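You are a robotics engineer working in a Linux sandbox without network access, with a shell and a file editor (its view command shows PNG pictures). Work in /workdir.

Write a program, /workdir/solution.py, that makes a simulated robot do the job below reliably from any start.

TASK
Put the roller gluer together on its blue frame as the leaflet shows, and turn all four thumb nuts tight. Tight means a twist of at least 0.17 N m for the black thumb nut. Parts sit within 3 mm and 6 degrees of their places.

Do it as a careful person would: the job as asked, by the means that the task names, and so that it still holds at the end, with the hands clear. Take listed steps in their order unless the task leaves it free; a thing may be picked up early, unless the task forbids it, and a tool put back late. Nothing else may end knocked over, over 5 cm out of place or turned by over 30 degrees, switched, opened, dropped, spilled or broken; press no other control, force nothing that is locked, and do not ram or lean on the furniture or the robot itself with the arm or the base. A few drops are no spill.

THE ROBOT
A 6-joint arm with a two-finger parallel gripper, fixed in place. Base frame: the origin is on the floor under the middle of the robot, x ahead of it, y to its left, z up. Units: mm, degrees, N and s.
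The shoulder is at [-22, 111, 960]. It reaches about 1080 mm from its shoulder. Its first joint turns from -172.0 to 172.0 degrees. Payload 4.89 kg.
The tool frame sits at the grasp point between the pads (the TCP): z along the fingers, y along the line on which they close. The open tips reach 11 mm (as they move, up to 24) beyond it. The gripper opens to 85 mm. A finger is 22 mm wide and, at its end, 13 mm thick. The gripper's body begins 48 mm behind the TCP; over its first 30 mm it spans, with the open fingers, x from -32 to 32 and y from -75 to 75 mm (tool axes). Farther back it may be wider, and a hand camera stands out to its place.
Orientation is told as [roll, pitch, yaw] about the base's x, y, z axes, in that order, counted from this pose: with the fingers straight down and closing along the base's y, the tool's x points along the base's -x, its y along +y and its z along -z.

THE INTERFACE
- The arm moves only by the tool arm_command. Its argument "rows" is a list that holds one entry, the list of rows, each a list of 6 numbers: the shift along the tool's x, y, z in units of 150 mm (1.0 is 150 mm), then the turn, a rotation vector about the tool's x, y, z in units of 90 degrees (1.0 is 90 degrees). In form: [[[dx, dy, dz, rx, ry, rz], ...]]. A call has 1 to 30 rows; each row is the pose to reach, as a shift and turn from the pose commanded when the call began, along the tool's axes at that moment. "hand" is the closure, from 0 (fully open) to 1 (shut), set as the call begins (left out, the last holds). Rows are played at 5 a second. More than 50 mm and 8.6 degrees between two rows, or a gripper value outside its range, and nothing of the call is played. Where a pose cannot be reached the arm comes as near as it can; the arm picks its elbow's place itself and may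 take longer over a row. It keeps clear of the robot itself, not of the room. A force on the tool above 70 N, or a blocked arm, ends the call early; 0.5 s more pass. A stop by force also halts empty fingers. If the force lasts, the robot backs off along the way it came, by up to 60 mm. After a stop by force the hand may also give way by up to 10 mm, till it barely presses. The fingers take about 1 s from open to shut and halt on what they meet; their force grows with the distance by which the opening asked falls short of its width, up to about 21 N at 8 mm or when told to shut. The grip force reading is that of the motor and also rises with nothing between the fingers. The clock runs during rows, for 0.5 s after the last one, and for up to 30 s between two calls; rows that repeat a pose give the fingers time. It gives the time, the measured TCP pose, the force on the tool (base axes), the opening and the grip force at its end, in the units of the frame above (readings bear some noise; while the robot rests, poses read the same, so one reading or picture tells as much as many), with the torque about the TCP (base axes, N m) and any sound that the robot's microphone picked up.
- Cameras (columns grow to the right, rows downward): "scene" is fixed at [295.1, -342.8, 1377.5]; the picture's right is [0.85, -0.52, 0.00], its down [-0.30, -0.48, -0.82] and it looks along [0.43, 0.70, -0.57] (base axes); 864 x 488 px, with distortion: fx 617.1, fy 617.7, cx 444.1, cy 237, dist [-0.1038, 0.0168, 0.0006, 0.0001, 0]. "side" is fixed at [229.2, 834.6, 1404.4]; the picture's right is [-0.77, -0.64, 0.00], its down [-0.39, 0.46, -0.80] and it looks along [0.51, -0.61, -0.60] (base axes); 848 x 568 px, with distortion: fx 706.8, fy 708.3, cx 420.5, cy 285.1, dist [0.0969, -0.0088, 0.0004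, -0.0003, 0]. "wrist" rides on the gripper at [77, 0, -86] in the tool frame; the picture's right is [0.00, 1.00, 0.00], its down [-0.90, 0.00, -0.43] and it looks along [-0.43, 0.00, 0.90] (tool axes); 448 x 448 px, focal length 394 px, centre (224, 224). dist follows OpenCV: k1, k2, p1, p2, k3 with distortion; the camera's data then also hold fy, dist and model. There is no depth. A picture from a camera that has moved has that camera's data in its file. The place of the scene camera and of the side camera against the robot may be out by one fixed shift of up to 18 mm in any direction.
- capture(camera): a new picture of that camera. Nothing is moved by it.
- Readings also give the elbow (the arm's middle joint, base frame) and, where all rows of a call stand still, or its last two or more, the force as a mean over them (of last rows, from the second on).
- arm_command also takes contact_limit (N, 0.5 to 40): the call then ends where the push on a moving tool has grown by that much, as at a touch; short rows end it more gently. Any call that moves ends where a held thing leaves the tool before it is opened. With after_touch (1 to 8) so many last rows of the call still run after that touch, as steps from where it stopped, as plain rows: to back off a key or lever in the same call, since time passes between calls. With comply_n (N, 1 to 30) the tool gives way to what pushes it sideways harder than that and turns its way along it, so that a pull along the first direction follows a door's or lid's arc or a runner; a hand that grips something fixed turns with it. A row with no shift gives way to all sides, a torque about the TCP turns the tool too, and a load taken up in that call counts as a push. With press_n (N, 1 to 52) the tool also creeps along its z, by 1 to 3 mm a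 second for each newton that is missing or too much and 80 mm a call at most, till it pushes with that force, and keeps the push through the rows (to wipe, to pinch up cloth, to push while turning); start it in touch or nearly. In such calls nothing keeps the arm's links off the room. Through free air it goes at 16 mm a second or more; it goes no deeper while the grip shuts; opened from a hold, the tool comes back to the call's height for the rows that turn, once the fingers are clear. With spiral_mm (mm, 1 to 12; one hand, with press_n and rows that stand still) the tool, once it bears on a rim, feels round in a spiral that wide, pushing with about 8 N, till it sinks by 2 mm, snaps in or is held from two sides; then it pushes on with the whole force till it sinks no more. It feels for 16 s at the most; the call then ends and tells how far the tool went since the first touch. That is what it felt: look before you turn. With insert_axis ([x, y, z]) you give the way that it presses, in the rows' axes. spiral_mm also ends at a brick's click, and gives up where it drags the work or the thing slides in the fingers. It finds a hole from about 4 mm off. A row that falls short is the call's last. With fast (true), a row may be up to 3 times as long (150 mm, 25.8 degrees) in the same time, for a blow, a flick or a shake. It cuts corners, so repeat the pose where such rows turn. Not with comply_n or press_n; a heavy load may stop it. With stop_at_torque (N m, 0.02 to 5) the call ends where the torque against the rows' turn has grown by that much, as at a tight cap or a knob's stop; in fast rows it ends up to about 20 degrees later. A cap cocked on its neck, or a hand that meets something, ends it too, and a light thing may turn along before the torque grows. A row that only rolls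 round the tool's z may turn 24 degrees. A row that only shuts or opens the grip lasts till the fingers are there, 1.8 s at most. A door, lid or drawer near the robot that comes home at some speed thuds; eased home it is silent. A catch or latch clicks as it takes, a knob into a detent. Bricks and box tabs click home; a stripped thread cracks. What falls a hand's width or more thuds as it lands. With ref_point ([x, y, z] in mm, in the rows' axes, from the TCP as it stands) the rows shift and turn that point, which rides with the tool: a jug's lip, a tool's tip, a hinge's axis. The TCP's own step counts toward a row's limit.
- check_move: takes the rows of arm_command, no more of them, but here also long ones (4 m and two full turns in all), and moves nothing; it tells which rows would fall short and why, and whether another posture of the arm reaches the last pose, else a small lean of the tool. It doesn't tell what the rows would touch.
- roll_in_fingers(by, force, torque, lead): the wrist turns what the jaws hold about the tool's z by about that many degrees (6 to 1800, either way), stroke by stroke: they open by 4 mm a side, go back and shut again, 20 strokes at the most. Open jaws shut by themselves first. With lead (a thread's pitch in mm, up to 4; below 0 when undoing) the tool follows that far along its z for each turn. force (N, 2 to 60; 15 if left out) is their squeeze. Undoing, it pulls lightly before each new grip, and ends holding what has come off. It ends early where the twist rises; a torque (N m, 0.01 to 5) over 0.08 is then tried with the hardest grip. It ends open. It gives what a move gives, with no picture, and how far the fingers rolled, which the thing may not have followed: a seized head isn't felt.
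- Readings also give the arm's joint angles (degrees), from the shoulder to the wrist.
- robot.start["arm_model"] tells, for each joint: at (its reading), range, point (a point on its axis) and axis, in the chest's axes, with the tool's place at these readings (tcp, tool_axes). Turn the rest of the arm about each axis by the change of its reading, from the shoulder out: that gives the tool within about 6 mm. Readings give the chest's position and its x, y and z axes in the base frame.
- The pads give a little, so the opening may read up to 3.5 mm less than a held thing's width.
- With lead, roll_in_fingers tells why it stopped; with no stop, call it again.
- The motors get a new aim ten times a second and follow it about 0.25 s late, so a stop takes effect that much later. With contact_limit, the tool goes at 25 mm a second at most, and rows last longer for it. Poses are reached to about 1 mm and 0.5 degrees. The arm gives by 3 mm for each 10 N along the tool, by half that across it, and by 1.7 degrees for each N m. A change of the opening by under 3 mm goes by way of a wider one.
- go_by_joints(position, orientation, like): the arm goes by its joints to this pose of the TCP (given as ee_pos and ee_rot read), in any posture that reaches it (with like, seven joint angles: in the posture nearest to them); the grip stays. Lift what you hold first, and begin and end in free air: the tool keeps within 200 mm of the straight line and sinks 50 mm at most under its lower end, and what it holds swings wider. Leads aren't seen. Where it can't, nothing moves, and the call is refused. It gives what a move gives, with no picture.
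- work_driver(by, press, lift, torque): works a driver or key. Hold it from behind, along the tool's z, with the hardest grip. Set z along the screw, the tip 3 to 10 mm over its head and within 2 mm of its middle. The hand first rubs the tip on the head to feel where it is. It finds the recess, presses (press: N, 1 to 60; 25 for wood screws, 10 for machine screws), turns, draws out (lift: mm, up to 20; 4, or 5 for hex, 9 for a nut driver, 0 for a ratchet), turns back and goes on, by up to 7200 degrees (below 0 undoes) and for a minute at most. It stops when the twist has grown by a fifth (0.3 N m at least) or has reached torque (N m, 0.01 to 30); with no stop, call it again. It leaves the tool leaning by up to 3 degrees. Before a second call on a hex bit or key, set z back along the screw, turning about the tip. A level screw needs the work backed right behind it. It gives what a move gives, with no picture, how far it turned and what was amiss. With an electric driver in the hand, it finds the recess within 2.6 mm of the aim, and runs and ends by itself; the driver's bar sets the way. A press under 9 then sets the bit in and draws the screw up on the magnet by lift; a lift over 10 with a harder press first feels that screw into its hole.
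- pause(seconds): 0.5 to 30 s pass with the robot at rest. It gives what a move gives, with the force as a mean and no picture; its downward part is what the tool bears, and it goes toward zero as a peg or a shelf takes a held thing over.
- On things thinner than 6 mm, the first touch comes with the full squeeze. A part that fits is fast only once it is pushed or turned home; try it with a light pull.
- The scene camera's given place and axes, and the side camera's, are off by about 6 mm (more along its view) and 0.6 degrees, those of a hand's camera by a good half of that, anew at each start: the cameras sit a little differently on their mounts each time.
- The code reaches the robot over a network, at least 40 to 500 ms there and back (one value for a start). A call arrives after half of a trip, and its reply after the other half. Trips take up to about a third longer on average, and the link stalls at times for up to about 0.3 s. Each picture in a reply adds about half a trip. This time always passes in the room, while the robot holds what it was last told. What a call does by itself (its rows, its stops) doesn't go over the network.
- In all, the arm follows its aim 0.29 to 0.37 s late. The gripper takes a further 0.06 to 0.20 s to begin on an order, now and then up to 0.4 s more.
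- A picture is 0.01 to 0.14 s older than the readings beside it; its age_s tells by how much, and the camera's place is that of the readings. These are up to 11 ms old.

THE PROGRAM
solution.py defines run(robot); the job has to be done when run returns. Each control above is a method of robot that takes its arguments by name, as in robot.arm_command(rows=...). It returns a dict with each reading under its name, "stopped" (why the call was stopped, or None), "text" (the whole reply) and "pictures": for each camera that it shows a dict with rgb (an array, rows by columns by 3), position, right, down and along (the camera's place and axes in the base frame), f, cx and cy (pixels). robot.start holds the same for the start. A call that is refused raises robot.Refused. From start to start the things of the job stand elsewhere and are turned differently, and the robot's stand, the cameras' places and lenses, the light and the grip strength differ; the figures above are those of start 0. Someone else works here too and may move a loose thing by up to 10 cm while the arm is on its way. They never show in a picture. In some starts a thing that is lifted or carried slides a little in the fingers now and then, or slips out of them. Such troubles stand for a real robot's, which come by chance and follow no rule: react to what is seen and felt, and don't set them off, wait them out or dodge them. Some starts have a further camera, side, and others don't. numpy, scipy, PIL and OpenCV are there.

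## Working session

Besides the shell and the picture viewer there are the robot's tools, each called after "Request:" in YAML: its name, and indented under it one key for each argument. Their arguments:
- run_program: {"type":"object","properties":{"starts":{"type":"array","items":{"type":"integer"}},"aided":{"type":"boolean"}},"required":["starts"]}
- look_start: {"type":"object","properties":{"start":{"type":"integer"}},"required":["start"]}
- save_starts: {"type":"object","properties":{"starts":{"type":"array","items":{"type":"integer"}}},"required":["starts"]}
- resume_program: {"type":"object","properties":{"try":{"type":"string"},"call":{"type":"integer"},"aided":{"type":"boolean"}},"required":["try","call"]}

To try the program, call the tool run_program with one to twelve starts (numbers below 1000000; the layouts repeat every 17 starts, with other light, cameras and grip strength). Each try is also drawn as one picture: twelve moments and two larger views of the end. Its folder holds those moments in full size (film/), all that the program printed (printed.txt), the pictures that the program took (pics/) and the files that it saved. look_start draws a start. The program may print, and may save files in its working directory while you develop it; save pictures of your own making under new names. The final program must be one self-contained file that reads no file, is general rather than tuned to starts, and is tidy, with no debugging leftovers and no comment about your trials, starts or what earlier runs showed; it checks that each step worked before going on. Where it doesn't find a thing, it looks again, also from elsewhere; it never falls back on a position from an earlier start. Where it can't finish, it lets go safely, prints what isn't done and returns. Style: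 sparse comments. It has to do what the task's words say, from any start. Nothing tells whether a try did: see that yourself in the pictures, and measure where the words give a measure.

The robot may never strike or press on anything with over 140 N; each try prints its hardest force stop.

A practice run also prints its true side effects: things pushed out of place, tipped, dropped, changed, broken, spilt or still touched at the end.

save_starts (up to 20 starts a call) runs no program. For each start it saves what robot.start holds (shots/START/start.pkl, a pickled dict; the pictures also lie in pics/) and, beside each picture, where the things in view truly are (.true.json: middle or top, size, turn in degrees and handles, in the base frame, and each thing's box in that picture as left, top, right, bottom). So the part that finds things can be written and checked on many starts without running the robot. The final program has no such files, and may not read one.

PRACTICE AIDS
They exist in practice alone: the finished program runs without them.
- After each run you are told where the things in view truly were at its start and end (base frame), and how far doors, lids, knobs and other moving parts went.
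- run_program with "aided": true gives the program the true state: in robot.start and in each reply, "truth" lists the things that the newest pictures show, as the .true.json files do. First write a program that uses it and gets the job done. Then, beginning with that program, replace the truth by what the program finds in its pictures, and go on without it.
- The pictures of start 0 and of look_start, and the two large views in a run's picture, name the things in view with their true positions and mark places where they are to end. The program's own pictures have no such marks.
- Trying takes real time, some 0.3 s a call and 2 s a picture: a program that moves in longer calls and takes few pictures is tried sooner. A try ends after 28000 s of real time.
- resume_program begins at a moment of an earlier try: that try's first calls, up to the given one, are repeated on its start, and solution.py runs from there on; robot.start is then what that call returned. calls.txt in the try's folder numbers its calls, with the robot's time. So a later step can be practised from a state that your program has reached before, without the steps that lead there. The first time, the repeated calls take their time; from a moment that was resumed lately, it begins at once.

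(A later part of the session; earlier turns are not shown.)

Request:
run_program:
  starts: [1,2,3,4,5,6,7,8,9]
  aided: true

```text
start 1: the program ran to its end; ended at 35 s after 21 calls; force stops 0; side effects: none; picture: runs/011_start1/film.png
truly, at the start (base frame, mm): brass lower bearing middle [562.0, 389.0, 750.0], turned 176.0 degrees; brass lower bearing middle [499.0, 216.0, 750.0], turned -163.0 degrees; white middle bearing middle [468.0, 33.0, 760.0], turned -24.0 degrees; white middle bearing middle [634.0, 419.0, 760.0], turned 172.0 degrees; red top bearing middle [537.0, 309.0, 750.0], turned 66.0 degrees; red top bearing middle [478.0, 404.0, 750.0], turned -114.0 degrees; orange glue pan middle [767.0, 371.0, 752.0], turned 78.0 degrees; brass glue roller middle [738.0, 171.0, 776.0], turned -90.0 degrees; green press roller middle [603.0, 46.0, 756.0], turned -170.0 degrees; silver bridge plate middle [713.0, -55.0, 753.0], turned 2.0 degrees; yellow rubber buffer middle [800.0, 248.0, 745.0], turned 141.0 degrees; yellow rubber buffer middle [579.0, 253.0, 745.0], turned 57.0 degrees; cream feed plate middle [754.0, 52.0, 745.0], turned 82.0 degrees; purple guide bar middle [652.0, 334.0, 747.0], turned -132.0 degrees; black thumb nut middle [446.0, 272.0, 748.0], turned 149.0 degrees; black thumb nut middle [475.0, -62.0, 748.0], turned -58.0 degrees
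truly, at the end (base frame, mm): brass lower bearing middle [562.0, 389.0, 750.0], turned 176.0 degrees; brass lower bearing middle [499.0, 216.0, 750.0], turned -163.0 degrees; white middle bearing middle [468.0, 33.0, 760.0], turned -24.0 degrees; white middle bearing middle [634.0, 419.0, 760.0], turned 172.0 degrees; red top bearing middle [537.0, 309.0, 750.0], turned 66.0 degrees; red top bearing middle [478.0, 404.0, 750.0], turned -114.0 degrees; orange glue pan middle [767.0, 371.0, 752.0], turned 78.0 degrees; brass glue roller middle [738.0, 171.0, 776.0], turned -90.0 degrees; green press roller middle [603.0, 46.0, 756.0], turned -170.0 degrees; silver bridge plate middle [713.0, -55.0, 753.0], turned 2.0 degrees; yellow rubber buffer middle [800.0, 248.0, 745.0], turned 141.0 degrees; yellow rubber buffer middle [579.0, 253.0, 745.0], turned 57.0 degrees; cream feed plate middle [754.0, 52.0, 745.0], turned 82.0 degrees; purple guide bar middle [652.0, 334.0, 747.0], turned -132.0 degrees; black thumb nut middle [446.0, 272.0, 748.0], turned 149.0 degrees; black thumb nut middle [475.0, -62.0, 748.0], turned -58.0 degrees

start 2: the program ran to its end; ended at 34 s after 21 calls; force stops 0; side effects: none; picture: runs/011_start2/film.png
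truly, at the start (base frame, mm): brass lower bearing middle [497.0, 417.0, 750.0], turned -174.0 degrees; brass lower bearing middle [440.0, 68.0, 750.0], turned -139.0 degrees; white middle bearing middle [485.0, 125.0, 760.0], turned 90.0 degrees; white middle bearing middle [825.0, 343.0, 760.0], turned -36.0 degrees; red top bearing middle [553.0, 476.0, 750.0], turned -107.0 degrees; red top bearing middle [787.0, 462.0, 750.0], turned 123.0 degrees; orange glue pan middle [593.0, 403.0, 752.0], turned -117.0 degrees; brass glue roller middle [581.0, 112.0, 773.0], turned -77.0 degrees; green press roller middle [740.0, 95.0, 756.0], turned -175.0 degrees; silver bridge plate middle [751.0, -5.0, 753.0], turned 145.0 degrees; yellow rubber buffer middle [620.0, 0.0, 745.0], turned -126.0 degrees; yellow rubber buffer middle [437.0, -19.0, 745.0], turned -9.0 degrees; cream feed plate middle [550.0, 48.0, 745.0], turned -174.0 degrees; purple guide bar middle [722.0, 396.0, 747.0], turned -80.0 degrees; black thumb nut middle [446.0, -60.0, 748.0], turned -149.0 degrees; black thumb nut middle [474.0, 259.0, 748.0], turned 8.0 degrees
truly, at the end (base frame, mm): brass lower bearing middle [497.0, 417.0, 750.0], turned -174.0 degrees; brass lower bearing middle [440.0, 68.0, 750.0], turned -139.0 degrees; white middle bearing middle [485.0, 125.0, 760.0], turned 90.0 degrees; white middle bearing middle [825.0, 343.0, 760.0], turned -36.0 degrees; red top bearing middle [553.0, 476.0, 750.0], turned -107.0 degrees; red top bearing middle [787.0, 462.0, 750.0], turned 123.0 degrees; orange glue pan middle [593.0, 403.0, 752.0], turned -117.0 degrees; brass glue roller middle [581.0, 112.0, 773.0], turned -77.0 degrees; green press roller middle [740.0, 95.0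, 756.0], turned -175.0 degrees; silver bridge plate middle [751.0, -5.0, 753.0], turned 145.0 degrees; yellow rubber buffer middle [620.0, 0.0, 745.0], turned -126.0 degrees; yellow rubber buffer middle [437.0, -19.0, 745.0], turned -9.0 degrees; cream feed plate middle [550.0, 48.0, 745.0], turned -174.0 degrees; purple guide bar middle [722.0, 396.0, 747.0], turned -80.0 degrees; black thumb nut middle [446.0, -60.0, 748.0], turned -149.0 degrees; black thumb nut middle [474.0, 259.0, 748.0], turned 8.0 degrees

start 3: the program ran to its end; ended at 38 s after 21 calls; force stops 0; side effects: none; picture: runs/011_start3/film.png
truly, at the start (base frame, mm): brass lower bearing middle [710.0, 287.0, 750.0], turned -132.0 degrees; brass lower bearing middle [769.0, 334.0, 750.0], turned -99.0 degrees; white middle bearing middle [639.0, 76.0, 760.0], turned 140.0 degrees; white middle bearing middle [848.0, 356.0, 760.0], turned -155.0 degrees; red top bearing middle [641.0, 264.0, 750.0], turned -103.0 degrees; red top bearing middle [697.0, 222.0, 750.0], turned 18.0 degrees; orange glue pan middle [966.0, 316.0, 752.0], turned -87.0 degrees; brass glue roller middle [949.0, 64.0, 773.0], turned -42.0 degrees; green press roller middle [685.0, -8.0, 756.0], turned 177.0 degrees; silver bridge plate middle [918.0, -61.0, 753.0], turned -6.0 degrees; yellow rubber buffer middle [758.0, 44.0, 745.0], turned 170.0 degrees; yellow rubber buffer middle [817.0, -35.0, 745.0], turned 120.0 degrees; cream feed plate middle [923.0, 50.0, 745.0], turned -125.0 degrees; purple guide bar middle [687.0, 403.0, 747.0], turned 64.0 degrees; black thumb nut middle [656.0, -73.0, 748.0], turned 6.0 degrees; black thumb nut middle [635.0, 219.0, 748.0], turned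 41.0 degrees
truly, at the end (base frame, mm): brass lower bearing middle [710.0, 287.0, 750.0], turned -132.0 degrees; brass lower bearing middle [769.0, 334.0, 750.0], turned -99.0 degrees; white middle bearing middle [639.0, 76.0, 760.0], turned 140.0 degrees; white middle bearing middle [848.0, 356.0, 760.0], turned -155.0 degrees; red top bearing middle [641.0, 264.0, 750.0], turned -103.0 degrees; red top bearing middle [697.0, 222.0, 750.0], turned 18.0 degrees; orange glue pan middle [966.0, 316.0, 752.0], turned -87.0 degrees; brass glue roller middle [949.0, 64.0, 773.0], turned -42.0 degrees; green press roller middle [685.0, -8.0, 756.0], turned 177.0 degrees; silver bridge plate middle [918.0, -61.0, 753.0], turned -6.0 degrees; yellow rubber buffer middle [758.0, 44.0, 745.0], turned 170.0 degrees; yellow rubber buffer middle [817.0, -35.0, 745.0], turned 120.0 degrees; cream feed plate middle [923.0, 50.0, 745.0], turned -125.0 degrees; purple guide bar middle [687.0, 403.0, 747.0], turned 64.0 degrees; black thumb nut middle [656.0, -73.0, 748.0], turned 6.0 degrees; black thumb nut middle [635.0, 219.0, 748.0], turned 41.0 degrees

start 4: the program ran to its end; ended at 34 s after 21 calls; force stops 0; side effects: none; picture: runs/011_start4/film.png
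truly, at the start (base frame, mm): brass lower bearing middle [720.0, 519.0, 750.0], turned -81.0 degrees; brass lower bearing middle [707.0, 421.0, 750.0], turned 95.0 degrees; white middle bearing middle [620.0, 538.0, 760.0], turned 11.0 degrees; white middle bearing middle [756.0, 573.0, 760.0], turned 24.0 degrees; red top bearing middle [590.0, 463.0, 750.0], turned -65.0 degrees; red top bearing middle [707.0, 573.0, 750.0], turned -162.0 degrees; orange glue pan middle [840.0, 497.0, 752.0], turned -82.0 degrees; brass glue roller middle [957.0, 424.0, 764.0], turned -83.0 degrees; green press roller middle [832.0, 417.0, 756.0], turned 0.0 degrees; silver bridge plate middle [918.0, 86.0, 753.0], turned 175.0 degrees; yellow rubber buffer middle [965.0, 283.0, 745.0], turned -176.0 degrees; yellow rubber buffer middle [606.0, 237.0, 745.0], turned 110.0 degrees; cream feed plate middle [880.0, 194.0, 745.0], turned -113.0 degrees; purple guide bar middle [708.0, 113.0, 747.0], turned 145.0 degrees; black thumb nut middle [618.0, 391.0, 748.0], turned 63.0 degrees; black thumb nut middle [622.0, 194.0, 748.0], turned -23.0 degrees
truly, at the end (base frame, mm): brass lower bearing middle [720.0, 519.0, 750.0], turned -81.0 degrees; brass lower bearing middle [707.0, 421.0, 750.0], turned 95.0 degrees; white middle bearing middle [620.0, 538.0, 760.0], turned 11.0 degrees; white middle bearing middle [756.0, 573.0, 760.0], turned 24.0 degrees; red top bearing middle [590.0, 463.0, 750.0], turned -65.0 degrees; red top bearing middle [707.0, 573.0, 750.0], turned -162.0 degrees; orange glue pan middle [840.0, 497.0, 752.0], turned -82.0 degrees; brass glue roller middle [957.0, 424.0, 764.0], turned -83.0 degrees; green press roller middle [832.0, 417.0, 756.0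], turned 0.0 degrees; silver bridge plate middle [918.0, 86.0, 753.0], turned 175.0 degrees; yellow rubber buffer middle [965.0, 283.0, 745.0], turned -176.0 degrees; yellow rubber buffer middle [606.0, 237.0, 745.0], turned 110.0 degrees; cream feed plate middle [880.0, 194.0, 745.0], turned -113.0 degrees; purple guide bar middle [708.0, 113.0, 747.0], turned 145.0 degrees; black thumb nut middle [618.0, 391.0, 748.0], turned 63.0 degrees; black thumb nut middle [622.0, 194.0, 748.0], turned -23.0 degrees

start 5: the program ran to its end; ended at 48 s after 21 calls; force stops 0; side effects: none; picture: runs/011_start5/film.png
truly, at the start (base frame, mm): brass lower bearing middle [696.0, 376.0, 750.0], turned 154.0 degrees; brass lower bearing middle [659.0, 295.0, 750.0], turned 145.0 degrees; white middle bearing middle [875.0, 326.0, 760.0], turned 114.0 degrees; white middle bearing middle [599.0, 478.0, 760.0], turned -164.0 degrees; red top bearing middle [591.0, 331.0, 750.0], turned -92.0 degrees; red top bearing middle [772.0, 369.0, 750.0], turned -42.0 degrees; orange glue pan middle [932.0, 431.0, 752.0], turned -43.0 degrees; brass glue roller middle [950.0, 163.0, 764.0], turned 85.0 degrees; green press roller middle [643.0, 96.0, 756.0], turned 36.0 degrees; silver bridge plate middle [873.0, -18.0, 753.0], turned 4.0 degrees; yellow rubber buffer middle [571.0, -6.0, 745.0], turned -178.0 degrees; yellow rubber buffer middle [610.0, 21.0, 745.0], turned -17.0 degrees; cream feed plate middle [837.0, 85.0, 745.0], turned 177.0 degrees; purple guide bar middle [849.0, 409.0, 747.0], turned 10.0 degrees; black thumb nut middle [604.0, 273.0, 748.0], turned -55.0 degrees; black thumb nut middle [738.0, 36.0, 748.0], turned -41.0 degrees
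truly, at the end (base frame, mm): brass lower bearing middle [696.0, 376.0, 750.0], turned 154.0 degrees; brass lower bearing middle [659.0, 295.0, 750.0], turned 145.0 degrees; white middle bearing middle [875.0, 326.0, 760.0], turned 114.0 degrees; white middle bearing middle [599.0, 478.0, 760.0], turned -164.0 degrees; red top bearing middle [591.0, 331.0, 750.0], turned -92.0 degrees; red top bearing middle [772.0, 369.0, 750.0], turned -42.0 degrees; orange glue pan middle [932.0, 431.0, 752.0], turned -43.0 degrees; brass glue roller middle [950.0, 163.0, 764.0], turned 85.0 degrees; green press roller middle [643.0, 96.0, 756.0], turned 36.0 degrees; silver bridge plate middle [873.0, -18.0, 753.0], turned 4.0 degrees; yellow rubber buffer middle [571.0, -6.0, 745.0], turned -178.0 degrees; yellow rubber buffer middle [610.0, 21.0, 745.0], turned -17.0 degrees; cream feed plate middle [837.0, 85.0, 745.0], turned 177.0 degrees; purple guide bar middle [849.0, 409.0, 747.0], turned 10.0 degrees; black thumb nut middle [604.0, 273.0, 748.0], turned -55.0 degrees; black thumb nut middle [738.0, 36.0, 748.0], turned -41.0 degrees

start 6: the program ran to its end; ended at 40 s after 21 calls; force stops 0; side effects: none; picture: runs/011_start6/film.png
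truly, at the start (base frame, mm): brass lower bearing middle [884.0, 392.0, 750.0], turned -78.0 degrees; brass lower bearing middle [530.0, 286.0, 750.0], turned -36.0 degrees; white middle bearing middle [524.0, 353.0, 760.0], turned -30.0 degrees; white middle bearing middle [686.0, 20.0, 760.0], turned 17.0 degrees; red top bearing middle [617.0, 483.0, 750.0], turned 21.0 degrees; red top bearing middle [597.0, 361.0, 750.0], turned 178.0 degrees; orange glue pan middle [666.0, 342.0, 752.0], turned 24.0 degrees; brass glue roller middle [843.0, 147.0, 766.0], turned 22.0 degrees; green press roller middle [589.0, 69.0, 756.0], turned 86.0 degrees; silver bridge plate middle [787.0, -15.0, 753.0], turned -4.0 degrees; yellow rubber buffer middle [646.0, 48.0, 745.0], turned -4.0 degrees; yellow rubber buffer middle [915.0, 36.0, 745.0], turned -100.0 degrees; cream feed plate middle [815.0, 85.0, 745.0], turned -92.0 degrees; purple guide bar middle [911.0, 167.0, 747.0], turned 18.0 degrees; black thumb nut middle [726.0, 77.0, 748.0], turned -33.0 degrees; black thumb nut middle [634.0, -29.0, 748.0], turned -6.0 degrees
truly, at the end (base frame, mm): brass lower bearing middle [884.0, 392.0, 750.0], turned -78.0 degrees; brass lower bearing middle [530.0, 286.0, 750.0], turned -36.0 degrees; white middle bearing middle [524.0, 353.0, 760.0], turned -30.0 degrees; white middle bearing middle [686.0, 20.0, 760.0], turned 17.0 degrees; red top bearing middle [617.0, 483.0, 750.0], turned 21.0 degrees; red top bearing middle [597.0, 361.0, 750.0], turned 178.0 degrees; orange glue pan middle [666.0, 342.0, 752.0], turned 24.0 degrees; brass glue roller middle [843.0, 147.0, 766.0], turned 22.0 degrees; green press roller middle [589.0, 69.0, 756.0], turned 86.0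 degrees; silver bridge plate middle [787.0, -15.0, 753.0], turned -4.0 degrees; yellow rubber buffer middle [646.0, 48.0, 745.0], turned -4.0 degrees; yellow rubber buffer middle [915.0, 36.0, 745.0], turned -100.0 degrees; cream feed plate middle [815.0, 85.0, 745.0], turned -92.0 degrees; purple guide bar middle [911.0, 167.0, 747.0], turned 18.0 degrees; black thumb nut middle [726.0, 77.0, 748.0], turned -33.0 degrees; black thumb nut middle [634.0, -29.0, 748.0], turned -6.0 degrees

start 7: the program ran to its end; ended at 36 s after 21 calls; force stops 0; side effects: none; picture: runs/011_start7/film.png
truly, at the start (base frame, mm): brass lower bearing middle [775.0, 429.0, 750.0], turned 155.0 degrees; brass lower bearing middle [726.0, 532.0, 750.0], turned -138.0 degrees; white middle bearing middle [962.0, 412.0, 760.0], turned 62.0 degrees; white middle bearing middle [699.0, 441.0, 760.0], turned 20.0 degrees; red top bearing middle [666.0, 500.0, 750.0], turned -160.0 degrees; red top bearing middle [600.0, 135.0, 750.0], turned -109.0 degrees; orange glue pan middle [932.0, 538.0, 752.0], turned 13.0 degrees; brass glue roller middle [888.0, 321.0, 776.0], turned -90.0 degrees; green press roller middle [774.0, 211.0, 756.0], turned 48.0 degrees; silver bridge plate middle [824.0, 89.0, 753.0], turned -6.0 degrees; yellow rubber buffer middle [641.0, 387.0, 745.0], turned 33.0 degrees; yellow rubber buffer middle [962.0, 121.0, 745.0], turned -156.0 degrees; cream feed plate middle [846.0, 180.0, 745.0], turned -95.0 degrees; purple guide bar middle [826.0, 529.0, 747.0], turned -65.0 degrees; black thumb nut middle [593.0, 365.0, 748.0], turned 21.0 degrees; black thumb nut middle [638.0, 227.0, 748.0], turned 138.0 degrees
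truly, at the end (base frame, mm): brass lower bearing middle [775.0, 429.0, 750.0], turned 155.0 degrees; brass lower bearing middle [726.0, 532.0, 750.0], turned -138.0 degrees; white middle bearing middle [962.0, 412.0, 760.0], turned 62.0 degrees; white middle bearing middle [699.0, 441.0, 760.0], turned 20.0 degrees; red top bearing middle [666.0, 500.0, 750.0], turned -160.0 degrees; red top bearing middle [600.0, 135.0, 750.0], turned -109.0 degrees; orange glue pan middle [932.0, 538.0, 752.0], turned 13.0 degrees; brass glue roller middle [888.0, 321.0, 776.0], turned -90.0 degrees; green press roller middle [774.0, 211.0, 756.0], turned 48.0 degrees; silver bridge plate middle [824.0, 89.0, 753.0], turned -6.0 degrees; yellow rubber buffer middle [641.0, 387.0, 745.0], turned 33.0 degrees; yellow rubber buffer middle [962.0, 121.0, 745.0], turned -156.0 degrees; cream feed plate middle [846.0, 180.0, 745.0], turned -95.0 degrees; purple guide bar middle [826.0, 529.0, 747.0], turned -65.0 degrees; black thumb nut middle [593.0, 365.0, 748.0], turned 21.0 degrees; black thumb nut middle [638.0, 227.0, 748.0], turned 138.0 degrees

start 8: the program ran to its end; ended at 36 s after 21 calls; force stops 0; side effects: none; picture: runs/011_start8/film.png
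truly, at the start (base frame, mm): brass lower bearing middle [521.0, 539.0, 750.0], turned -129.0 degrees; brass lower bearing middle [679.0, 484.0, 750.0], turned 140.0 degrees; white middle bearing middle [571.0, 486.0, 760.0], turned 92.0 degrees; white middle bearing middle [530.0, 383.0, 760.0], turned -108.0 degrees; red top bearing middle [707.0, 550.0, 750.0], turned 39.0 degrees; red top bearing middle [658.0, 403.0, 750.0], turned -49.0 degrees; orange glue pan middle [781.0, 550.0, 752.0], turned 113.0 degrees; brass glue roller middle [779.0, 205.0, 773.0], turned -178.0 degrees; green press roller middle [565.0, 147.0, 756.0], turned -14.0 degrees; silver bridge plate middle [818.0, 97.0, 753.0], turned -11.0 degrees; yellow rubber buffer middle [466.0, 217.0, 745.0], turned 53.0 degrees; yellow rubber buffer middle [472.0, 167.0, 745.0], turned 30.0 degrees; cream feed plate middle [756.0, 212.0, 745.0], turned -103.0 degrees; purple guide bar middle [838.0, 453.0, 747.0], turned -9.0 degrees; black thumb nut middle [563.0, 432.0, 748.0], turned 164.0 degrees; black thumb nut middle [562.0, 87.0, 748.0], turned 13.0 degrees
truly, at the end (base frame, mm): brass lower bearing middle [521.0, 539.0, 750.0], turned -129.0 degrees; brass lower bearing middle [679.0, 484.0, 750.0], turned 140.0 degrees; white middle bearing middle [571.0, 486.0, 760.0], turned 92.0 degrees; white middle bearing middle [530.0, 383.0, 760.0], turned -108.0 degrees; red top bearing middle [707.0, 550.0, 750.0], turned 39.0 degrees; red top bearing middle [658.0, 403.0, 750.0], turned -49.0 degrees; orange glue pan middle [781.0, 550.0, 752.0], turned 113.0 degrees; brass glue roller middle [779.0, 205.0, 773.0], turned -178.0 degrees; green press roller middle [565.0, 147.0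, 756.0], turned -14.0 degrees; silver bridge plate middle [818.0, 97.0, 753.0], turned -11.0 degrees; yellow rubber buffer middle [466.0, 217.0, 745.0], turned 53.0 degrees; yellow rubber buffer middle [472.0, 167.0, 745.0], turned 30.0 degrees; cream feed plate middle [756.0, 212.0, 745.0], turned -103.0 degrees; purple guide bar middle [838.0, 453.0, 747.0], turned -9.0 degrees; black thumb nut middle [563.0, 432.0, 748.0], turned 164.0 degrees; black thumb nut middle [562.0, 87.0, 748.0], turned 13.0 degrees

start 9: the program ran to its end; ended at 38 s after 21 calls; force stops 0; side effects: none; picture: runs/011_start9/film.png
truly, at the start (base frame, mm): brass lower bearing middle [597.0, 324.0, 750.0], turned -58.0 degrees; brass lower bearing middle [444.0, 414.0, 750.0], turned -100.0 degrees; white middle bearing middle [612.0, 396.0, 760.0], turned 97.0 degrees; white middle bearing middle [456.0, 357.0, 760.0], turned -113.0 degrees; red top bearing middle [556.0, 393.0, 750.0], turned 85.0 degrees; red top bearing middle [580.0, 435.0, 750.0], turned -100.0 degrees; orange glue pan middle [716.0, 424.0, 752.0], turned -126.0 degrees; brass glue roller middle [674.0, 107.0, 764.0], turned -170.0 degrees; green press roller middle [743.0, 224.0, 762.0], turned -43.0 degrees; silver bridge plate middle [593.0, -7.0, 753.0], turned -8.0 degrees; yellow rubber buffer middle [513.0, 143.0, 745.0], turned 109.0 degrees; yellow rubber buffer middle [655.0, 78.0, 745.0], turned 104.0 degrees; cream feed plate middle [769.0, 110.0, 745.0], turned -98.0 degrees; purple guide bar middle [762.0, 358.0, 747.0], turned -88.0 degrees; black thumb nut middle [461.0, 79.0, 748.0], turned 173.0 degrees; black thumb nut middle [534.0, 336.0, 748.0], turned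 -42.0 degrees
truly, at the end (base frame, mm): brass lower bearing middle [597.0, 324.0, 750.0], turned -58.0 degrees; brass lower bearing middle [444.0, 414.0, 750.0], turned -100.0 degrees; white middle bearing middle [612.0, 396.0, 760.0], turned 97.0 degrees; white middle bearing middle [456.0, 357.0, 760.0], turned -113.0 degrees; red top bearing middle [556.0, 393.0, 750.0], turned 85.0 degrees; red top bearing middle [580.0, 435.0, 750.0], turned -100.0 degrees; orange glue pan middle [716.0, 424.0, 752.0], turned -126.0 degrees; brass glue roller middle [674.0, 107.0, 764.0], turned -170.0 degrees; green press roller middle [743.0, 224.0, 762.0], turned -43.0 degrees; silver bridge plate middle [593.0, -7.0, 753.0], turned -8.0 degrees; yellow rubber buffer middle [513.0, 143.0, 745.0], turned 109.0 degrees; yellow rubber buffer middle [655.0, 78.0, 745.0], turned 104.0 degrees; cream feed plate middle [769.0, 110.0, 745.0], turned -98.0 degrees; purple guide bar middle [762.0, 358.0, 747.0], turned -88.0 degrees; black thumb nut middle [461.0, 79.0, 748.0], turned 173.0 degrees; black thumb nut middle [534.0, 336.0, 748.0], turned -42.0 degrees
```

```bash
cd /workdir && ls && cat src/a_geom.py && cat src/c_arm.py
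```

```text
__pycache__
ba0.py
blue0.py
fit2.py
fit3.py
fit4.py
fit5.py
fit6.py
fitdim.py
framefit.pkl
framefit2.pkl
geo0.py
lib0.py
pics
runs
shots
solution.py
src
start0
tools.py
import math

import cv2
import numpy as np
from scipy.spatial.transform import Rotation

X, Y, Z = np.eye(3)
DOWN = np.diag([-1.0, 1.0, -1.0])


# ---------------------------------------------------------------- poses

def turn(axis, degrees):
    return Rotation.from_rotvec(np.asarray(axis, float) * degrees, degrees=True).as_matrix()


def pose(p=(0, 0, 0), R=None):
    T = np.eye(4)
    T[:3, 3] = p
    if R is not None:
        T[:3, :3] = R
    return T


def flat(x, y, z, yaw=0.0):
    return pose((x, y, z), turn(Z, yaw))


def inv(T):
    return pose(-T[:3, :3].T @ T[:3, 3], T[:3, :3].T)


def apply(T, points):
    return np.asarray(points, float) @ T[:3, :3].T + T[:3, 3]


def shifted(T, by):
    return pose(T[:3, 3] + by, T[:3, :3])


def nudged(T, d):
    """T shifted by d[:3] and turned about its own origin by d[3:] degrees, in the outer axes."""
    return pose(T[:3, 3] + d[:3], turn(d[3:], 1) @ T[:3, :3])


def rotvec(R):
    return Rotation.from_matrix(R).as_rotvec(degrees=True)


def norm(v):
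    return float(np.linalg.norm(v))


def unit(v):
    return np.asarray(v, float) / max(norm(v), 1e-12)


def angle(a, b):
    return math.degrees(math.acos(np.clip(unit(a) @ unit(b), -1, 1)))


def yaw_of(v):
    return math.degrees(math.atan2(v[1], v[0]))


def gap(A, B):
    return norm(A[:3, 3] - B[:3, 3]), norm(rotvec(A[:3, :3] @ B[:3, :3].T))


# ---------------------------------------------------------------- solids

class Box:
    def __init__(self, centre, size, paint=None):
        self.c, self.h, self.paint = np.array(centre, float), np.array(size, float) / 2, paint

    def distance(self, p):
        q = np.abs(p - self.c) - self.h
        return np.linalg.norm(np.maximum(q, 0), axis=-1) + np.minimum(q.max(-1), 0)

    def span(self, o, d):
        d = np.where(np.abs(d) < 1e-9, 1e-9, d)
        a, b = (self.c - self.h - o) / d, (self.c + self.h - o) / d
        return np.minimum(a, b).max(-1), np.maximum(a, b).min(-1)

    def edges(self, step):
        for k in range(3):
            n = max(2, round(2 * self.h[k] / step))
            for i in (-1, 1):
                for j in (-1, 1):
                    p = np.tile(np.roll([0.0, i, j], k), (n, 1))
                    p[:, k] = (np.arange(n) + 0.5) * 2 / n - 1
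                    yield self.c + p * self.h, np.tile(np.eye(3)[k], (n, 1))

    def outline(self, eye, step):
        return []

    def skin(self, step):
        axes = [np.linspace(-1, 1, max(2, math.ceil(2 * h / step) + 1)) for h in self.h]
        g = np.stack(np.meshgrid(*axes), -1).reshape(-1, 3)
        return self.c + g[np.abs(g).max(1) > 0.999] * self.h


class Cyl:
    def __init__(self, centre, axis, diameter, length, paint=None):
        self.c, self.k, self.r, self.l, self.paint = np.array(centre, float), axis, diameter / 2, length / 2, paint
        self.a, self.u, self.v = np.roll(np.eye(3), -axis, 0)

    def distance(self, p):
        p = p - self.c
        a, b = np.hypot(p @ self.u, p @ self.v) - self.r, np.abs(p[..., self.k]) - self.l
        return np.hypot(np.maximum(a, 0), np.maximum(b, 0)) + np.minimum(np.maximum(a, b), 0)

    def span(self, o, d):
        o = o - self.c
        ou, ov, du, dv = o @ self.u, o @ self.v, d @ self.u, d @ self.v
        a, b = du * du + dv * dv + 1e-12, ou * du + ov * dv
        root = b * b - a * (ou * ou + ov * ov - self.r ** 2)
        s = np.sqrt(np.maximum(root, 0))
        da = np.where(np.abs(d[..., self.k]) < 1e-9, 1e-9, d[..., self.k])
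        e, f = (-self.l - o[..., self.k]) / da, (self.l - o[..., self.k]) / da
        near, far = np.maximum((-b - s) / a, np.minimum(e, f)), np.minimum((-b + s) / a, np.maximum(e, f))
        return near, np.where(root > 0, far, -1e9)

    def ring(self, step):
        t = np.linspace(0, 2 * np.pi, max(12, round(2 * np.pi * self.r / step)), endpoint=False)[:, None] + 0.1
        return np.cos(t) * self.u + np.sin(t) * self.v

    def edges(self, step):
        out = self.ring(step)
        for end in (-1, 1):
            yield self.c + end * self.l * self.a + self.r * out, np.cross(self.a, out)

    def outline(self, eye, step):
        e = eye - self.c
        e = e - (e @ self.a) * self.a
        if norm(e) < 1.2 * self.r:
            return []
        n = max(2, round(2 * self.l / step))
        line = self.c + ((np.arange(n) + 0.5) * 2 / n - 1)[:, None] * self.l * self.a
        cos = self.r / norm(e)
        side = np.cross(self.a, unit(e)) * math.sqrt(1 - cos * cos)
        return [(line + self.r * (cos * unit(e) + s * side), np.tile(self.a, (n, 1))) for s in (-1, 1)]

    def skin(self, step):
        out = self.ring(step)
        along = np.linspace(-self.l, self.l, max(2, math.ceil(2 * self.l / step) + 1))
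        rings = [(t, self.r) for t in along] + [(t, r) for t in along[[0, -1]] for r in np.arange(self.r - step, 0, -step)]
        return self.c + np.concatenate([t * self.a + r * out for t, r in rings])


class Shape:
    """A union of boxes and cylinders, less some cuts."""

    def __init__(self, solids, cuts=(), step=2.0):
        self.solids, self.cuts, self.step = solids, cuts, step
        found = [(p, t, np.full(len(p), i if i < len(solids) else 0))
                 for i, s in enumerate([*solids, *cuts]) for p, t in s.edges(step)]
        p, t, owner = map(np.concatenate, zip(*found))
        u = np.cross(t, np.where(np.abs(t[:, 2:]) > 0.9, X, Z))
        u = np.where(np.abs(t[:, :1]) + np.abs(t[:, 2:]) < 1e-6, X, u)
        u /= np.linalg.norm(u, axis=1, keepdims=True)
        v = np.cross(t, u)
        filled = sum(self.distance(p + 0.4 * (math.cos(a) * u + math.sin(a) * v)) < 0
                     for a in (np.arange(8) + 0.5) * np.pi / 4)
        crease = filled % 4 != 0
        self.points, self.tangents, self.owner = p[crease], t[crease], owner[crease]
        self.skin = np.concatenate([s.skin(4.0) for s in solids])
        self.lo, self.hi = self.skin.min(0), self.skin.max(0)
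        self.radius = float(np.linalg.norm(self.skin, axis=1).max())
        self.corners = np.stack(np.meshgrid(*zip(self.lo, self.hi)), -1).reshape(-1, 3)

    def distance(self, p):
        d = np.min([s.distance(p) for s in self.solids], 0)
        for cut in self.cuts:
            d = np.maximum(d, -cut.distance(p))
        return d

    def cast(self, o, d):
        """Where rays o + t d first meet the shape (inf for a miss), and which solid they meet."""
        holes = [cut.span(o, d) for cut in self.cuts]
        hits = []
        for solid in self.solids:
            near, far = solid.span(o, d)
            for a, b in holes:
                near = np.where((a <= near + 1e-6) & (b > near), b, near)
            hits.append(np.where((near < far - 1e-6) & (far > 0), near, np.inf))
        return np.min(hits, 0), np.argmin(hits, 0)

    def hides(self, eye, p, slack=0.7):
        d = p - eye
        length = np.linalg.norm(d, axis=1)
        return self.cast(eye, d / length[:, None])[0] < length - slack

    def seen_edges(self, eye):
        found = [(self.points, self.tangents, self.owner)]
        for i, solid in enumerate(self.solids):
            found += [(p, t, np.full(len(p), i)) for p, t in solid.outline(eye, self.step)]
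        p, t, owner = map(np.concatenate, zip(*found))
        seen = ~self.hides(eye, p) & (self.distance(p) > -0.2)
        return p[seen], t[seen], owner[seen]


# ---------------------------------------------------------------- the arm

UPPER_ARM, FOREARM, SIDE_OFFSET, WRIST_LINK, HAND_LENGTH = 425.0, 392.0, 134.0, 100.0, 242.0


class Arm:
    def __init__(self, robot):
        self.robot = robot
        start = robot.start
        self.shoulder = np.array(start["chest position"]) + np.array(start["arm_model"]["point"][0]) @ np.array(start["chest axes"])
        self.note(start)

    def note(self, reply):
        self.tool = pose(reply["ee_pos"], Rotation.from_euler("xyz", reply["ee_rot"], degrees=True).as_matrix() @ DOWN)
        self.width, self.squeeze = reply["grip_width"], reply["grasp_force"]
        self.force = np.array(reply["contact_force"], float)
        self.stopped, self.text = reply.get("stopped"), reply["text"]

    def links(self, p, z):
        """For a TCP and tool axis: the arm plane's normal, the last link's direction, and the forearm's end."""
        wrist = p - HAND_LENGTH * z - self.shoulder
        bearing = math.atan2(wrist[1], wrist[0]) - math.asin(SIDE_OFFSET / max(norm(wrist[:2]), SIDE_OFFSET))
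        side = np.array([-math.sin(bearing), math.cos(bearing), 0])
        out = unit(np.cross(z, side))
        return side, out, wrist - WRIST_LINK * out - SIDE_OFFSET * side

    def roll(self, T):
        out = self.links(T[:3, 3], T[:3, 2])[1]
        return math.degrees(math.atan2(T[:3, 0] @ np.cross(out, T[:3, 2]), -T[:3, 0] @ out))

    def rolled(self, p, z, roll):
        out = self.links(p, z)[1]
        x = turn(z, roll) @ -out
        return pose(p, np.column_stack([x, np.cross(z, x), z]))

    def spare_reach(self, T):
        return UPPER_ARM + FOREARM - norm(self.links(T[:3, 3], T[:3, 2])[2])

    def reaches(self, T, spare=10.0, roll=168.0):
        side, _, end = self.links(T[:3, 3], T[:3, 2])
        return (norm(end) < UPPER_ARM + FOREARM - spare and end @ np.cross(side, Z) > 170
                and T[2, 2] < -0.3 and abs(self.roll(T)) < roll)

    def bones(self, T):
        """Centres of balls of 62 mm radius that cover the forearm and wrist."""
        side, out, end = self.links(T[:3, 3], T[:3, 2])
        length = min(norm(end), UPPER_ARM + FOREARM)
        ahead = (UPPER_ARM ** 2 - FOREARM ** 2 + length ** 2) / (2 * length)
        elbow = unit(end) * ahead + np.cross(unit(end), side) * math.sqrt(max(UPPER_ARM ** 2 - ahead ** 2, 0))
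        knee = end + SIDE_OFFSET * side
        return self.shoulder + np.concatenate([np.linspace(elbow, end, 9), np.linspace(end, knee, 4)[1:],
                                               np.linspace(knee, knee + WRIST_LINK * out, 3)[1:]])

    def line(self, A, B, step, swing=7.0):
        """Poses from A to B on a straight line, rolling the way that the last joint allows."""
        r0, r1 = self.roll(A), self.roll(B)
        if gap(A, B)[1] < 3:
            r1 = r0 + (r1 - r0 + 180) % 360 - 180
        n = max(1, math.ceil(max(norm(B[:3, 3] - A[:3, 3]) / step, gap(A, B)[1] / swing, abs(r1 - r0) / swing)))
        while True:
            poses = [self.rolled(A[:3, 3] + (B - A)[:3, 3] * t, unit(A[:3, 2] + (B - A)[:3, 2] * t), r0 + (r1 - r0) * t)
                     for t in np.arange(1, n + 1) / n]
            if all(gap(a, b)[1] < 8.2 for a, b in zip([A] + poses, poses)) or n > 150:
                return poses
            n += 1 + n // 5

    def play(self, poses, **options):
        """Runs through the poses; False if something ended that early."""
        origin = self.tool
        for i in range(0, len(poses), 30):
            steps = [inv(origin) @ T for T in poses[i:i + 30]]
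            rows = [[float(v) for v in np.r_[D[:3, 3] / 150, rotvec(D[:3, :3]) / 90]] for D in steps]
            self.note(self.robot.arm_command(rows=[rows], **options))
            if self.stopped or "out of reach" in self.text:
                return False
            origin = poses[i + len(rows) - 1]
        return True

    def move(self, T, step=30.0, rest=1, **options):
        return self.play(self.line(self.tool, T, step) + [T] * rest, **options)

    def settle(self, T, within=0.3, tries=4):
        """Small guarded steps until the measured pose is T; False at a touch."""
        for _ in range(tries):
            off = T[:3, 3] - self.tool[:3, 3]
            if norm(off[:2]) < within and abs(off[2]) < 1.0 and gap(T, self.tool)[1] < 0.35:
                break
            if not self.move(T, step=3.0, contact_limit=5):
                return False
        return True

    def grip(self, width):
        self.play([self.tool] * 5, hand=float(np.clip(1 - width / 85, 0, 1)))
```

```bash
cd /workdir && cat tools.py geo0.py && sed -n '/^def run/,$p' solution.py && ls runs runs/011_start1 runs/011_start1/pics | head -80
```

```text
import pickle, numpy as np, cv2
from PIL import Image
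def sheet(ims, cols, path, scale=1, labels=None):
    h=max(i.shape[0] for i in ims); w=max(i.shape[1] for i in ims)
    h,w=int(h*scale),int(w*scale)
    rows=(len(ims)+cols-1)//cols
    W=np.zeros((rows*h,cols*w,3),np.uint8)
    for k,i in enumerate(ims):
        i=cv2.resize(np.ascontiguousarray(i),(int(i.shape[1]*scale),int(i.shape[0]*scale)),interpolation=cv2.INTER_CUBIC if scale>1 else cv2.INTER_AREA)
        if labels: cv2.putText(i,str(labels[k]),(3,14),0,.5,(255,255,0),1)
        W[k//cols*h:k//cols*h+i.shape[0],k%cols*w:k%cols*w+i.shape[1]]=i
    Image.fromarray(W).save(path)
import numpy as np, cv2
def ray(c,u,v):
    K=np.array([[c['f'],0,c['cx']],[0,c.get('fy',c['f']),c['cy']],[0,0,1.]])
    p=cv2.undistortPoints(np.array([[[u,v]]],float),K,np.array(c.get('dist',np.zeros(5)),float))[0,0]
    d=np.array(c['right'])*p[0]+np.array(c['down'])*p[1]+np.array(c['along'])
    return np.array(c['position'],float),d/np.linalg.norm(d)
def tri(*rays):
    A=np.zeros((3,3));b=np.zeros(3)
    for o,d in rays:
        M=np.eye(3)-np.outer(d,d);A+=M;b+=M@o
    return np.linalg.solve(A,b)
def onz(c,u,v,z):
    o,d=ray(c,u,v);return o+d*(z-o[2])/d[2]
def run(robot):
    arm = Arm(robot); shots = []
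    p = robot.start['pictures']['scene']; im = cv2.GaussianBlur(p['rgb'], (0, 0), 1).astype('f4') + 4
    r, g, b = np.log(im).transpose(2, 0, 1)
    m = ((b - r > .25) & (b - g > .03) & (g - r > .1)).astype('uint8')
    n, L, st, ce = cv2.connectedComponentsWithStats(cv2.morphologyEx(m, cv2.MORPH_CLOSE, np.ones((5, 5))))
    c = []
    for k in range(1, n):
        P = geo0.onz(p, *ce[k], 775); a = st[k, 4] * (norm(P - p['position']) / p['f']) ** 2 / 100
        c.append((abs(a - 175) + 300 * (not 450 < P[0] < 800) + 300 * (abs(P[1]) > 450), P))
    P = min(c, key=lambda x: x[0])[1]
    feed = [t for t in robot.start['truth'] if t['name'].startswith('silver')][0]['centre']
    F = flat(P[0], P[1], 740, 180 if feed[0] < P[0] - 100 else -90) @ flat(0, 30, 0)
    def view(name, target, dist, lean, roll, hand=0):
        for extra in range(0, 60, 4):
            e = unit((target - arm.shoulder) * [1, 1, 0])
            z = turn(np.cross(e, Z), lean + extra) @ -Z if roll == 0 else -Z
            T = arm.rolled(target + [0, 0, 200], z, roll)
            if roll: T[:3, :3] = T[:3, :3] @ turn(Y, -lean - extra)
            C = T @ MOUNT; T = shifted(T, target - C[:3, 2] * dist - C[:3, 3])
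            if arm.reaches(T, 15): break
        else: return print('no', name)
        ok = arm.move(T, 45, rest=2, hand=hand)
        shots.append((name, robot.capture(camera='wrist')['pictures']['wrist'], arm.tool, arm.width))
        if not ok: print(name, arm.text)
    view('first', apply(F, (0, -30, 30)), 350, -15, 0)
    for k, (roll, lean, dist, hand) in enumerate(((1, 5, 250, .4), (95, 10, 270, .6), (160, -15, 300, .4), (-95, 10, 270, .6))):
        view(f'cal{k}', apply(F, (0, -25, 55)), dist, lean, roll, hand)
    for k, (x, y) in enumerate(((200, -30), (200, 170), (0, 190), (-210, 190), (-210, -30))):
        view(f'sur{k}', apply(F, (x, y, 0)), 370, -18, 0)
    pickle.dump(shots, open('shots.pkl', 'wb'))
runs:
002_start1
003_start0
004_start0
005_start0
007_start0
009_start0
010_start0
011_start1
011_start2
011_start3
011_start4
011_start5
011_start6
011_start7
011_start8
011_start9

runs/011_start1:
calls.txt
film
film.png
pics
printed.txt
shots.pkl
solution.py

runs/011_start1/pics:
000_scene.json
000_scene.png
000_side.json
000_side.png
000_wrist.json
000_wrist.png
002_wrist.json
002_wrist.png
004_wrist.json
004_wrist.png
007_wrist.json
007_wrist.png
009_wrist.json
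009_wrist.png
013_wrist.json
013_wrist.png
016_wrist.json
016_wrist.png
018_wrist.json
018_wrist.png
020_wrist.json
020_wrist.png
023_wrist.json
023_wrist.png
025_wrist.json
025_wrist.png
```

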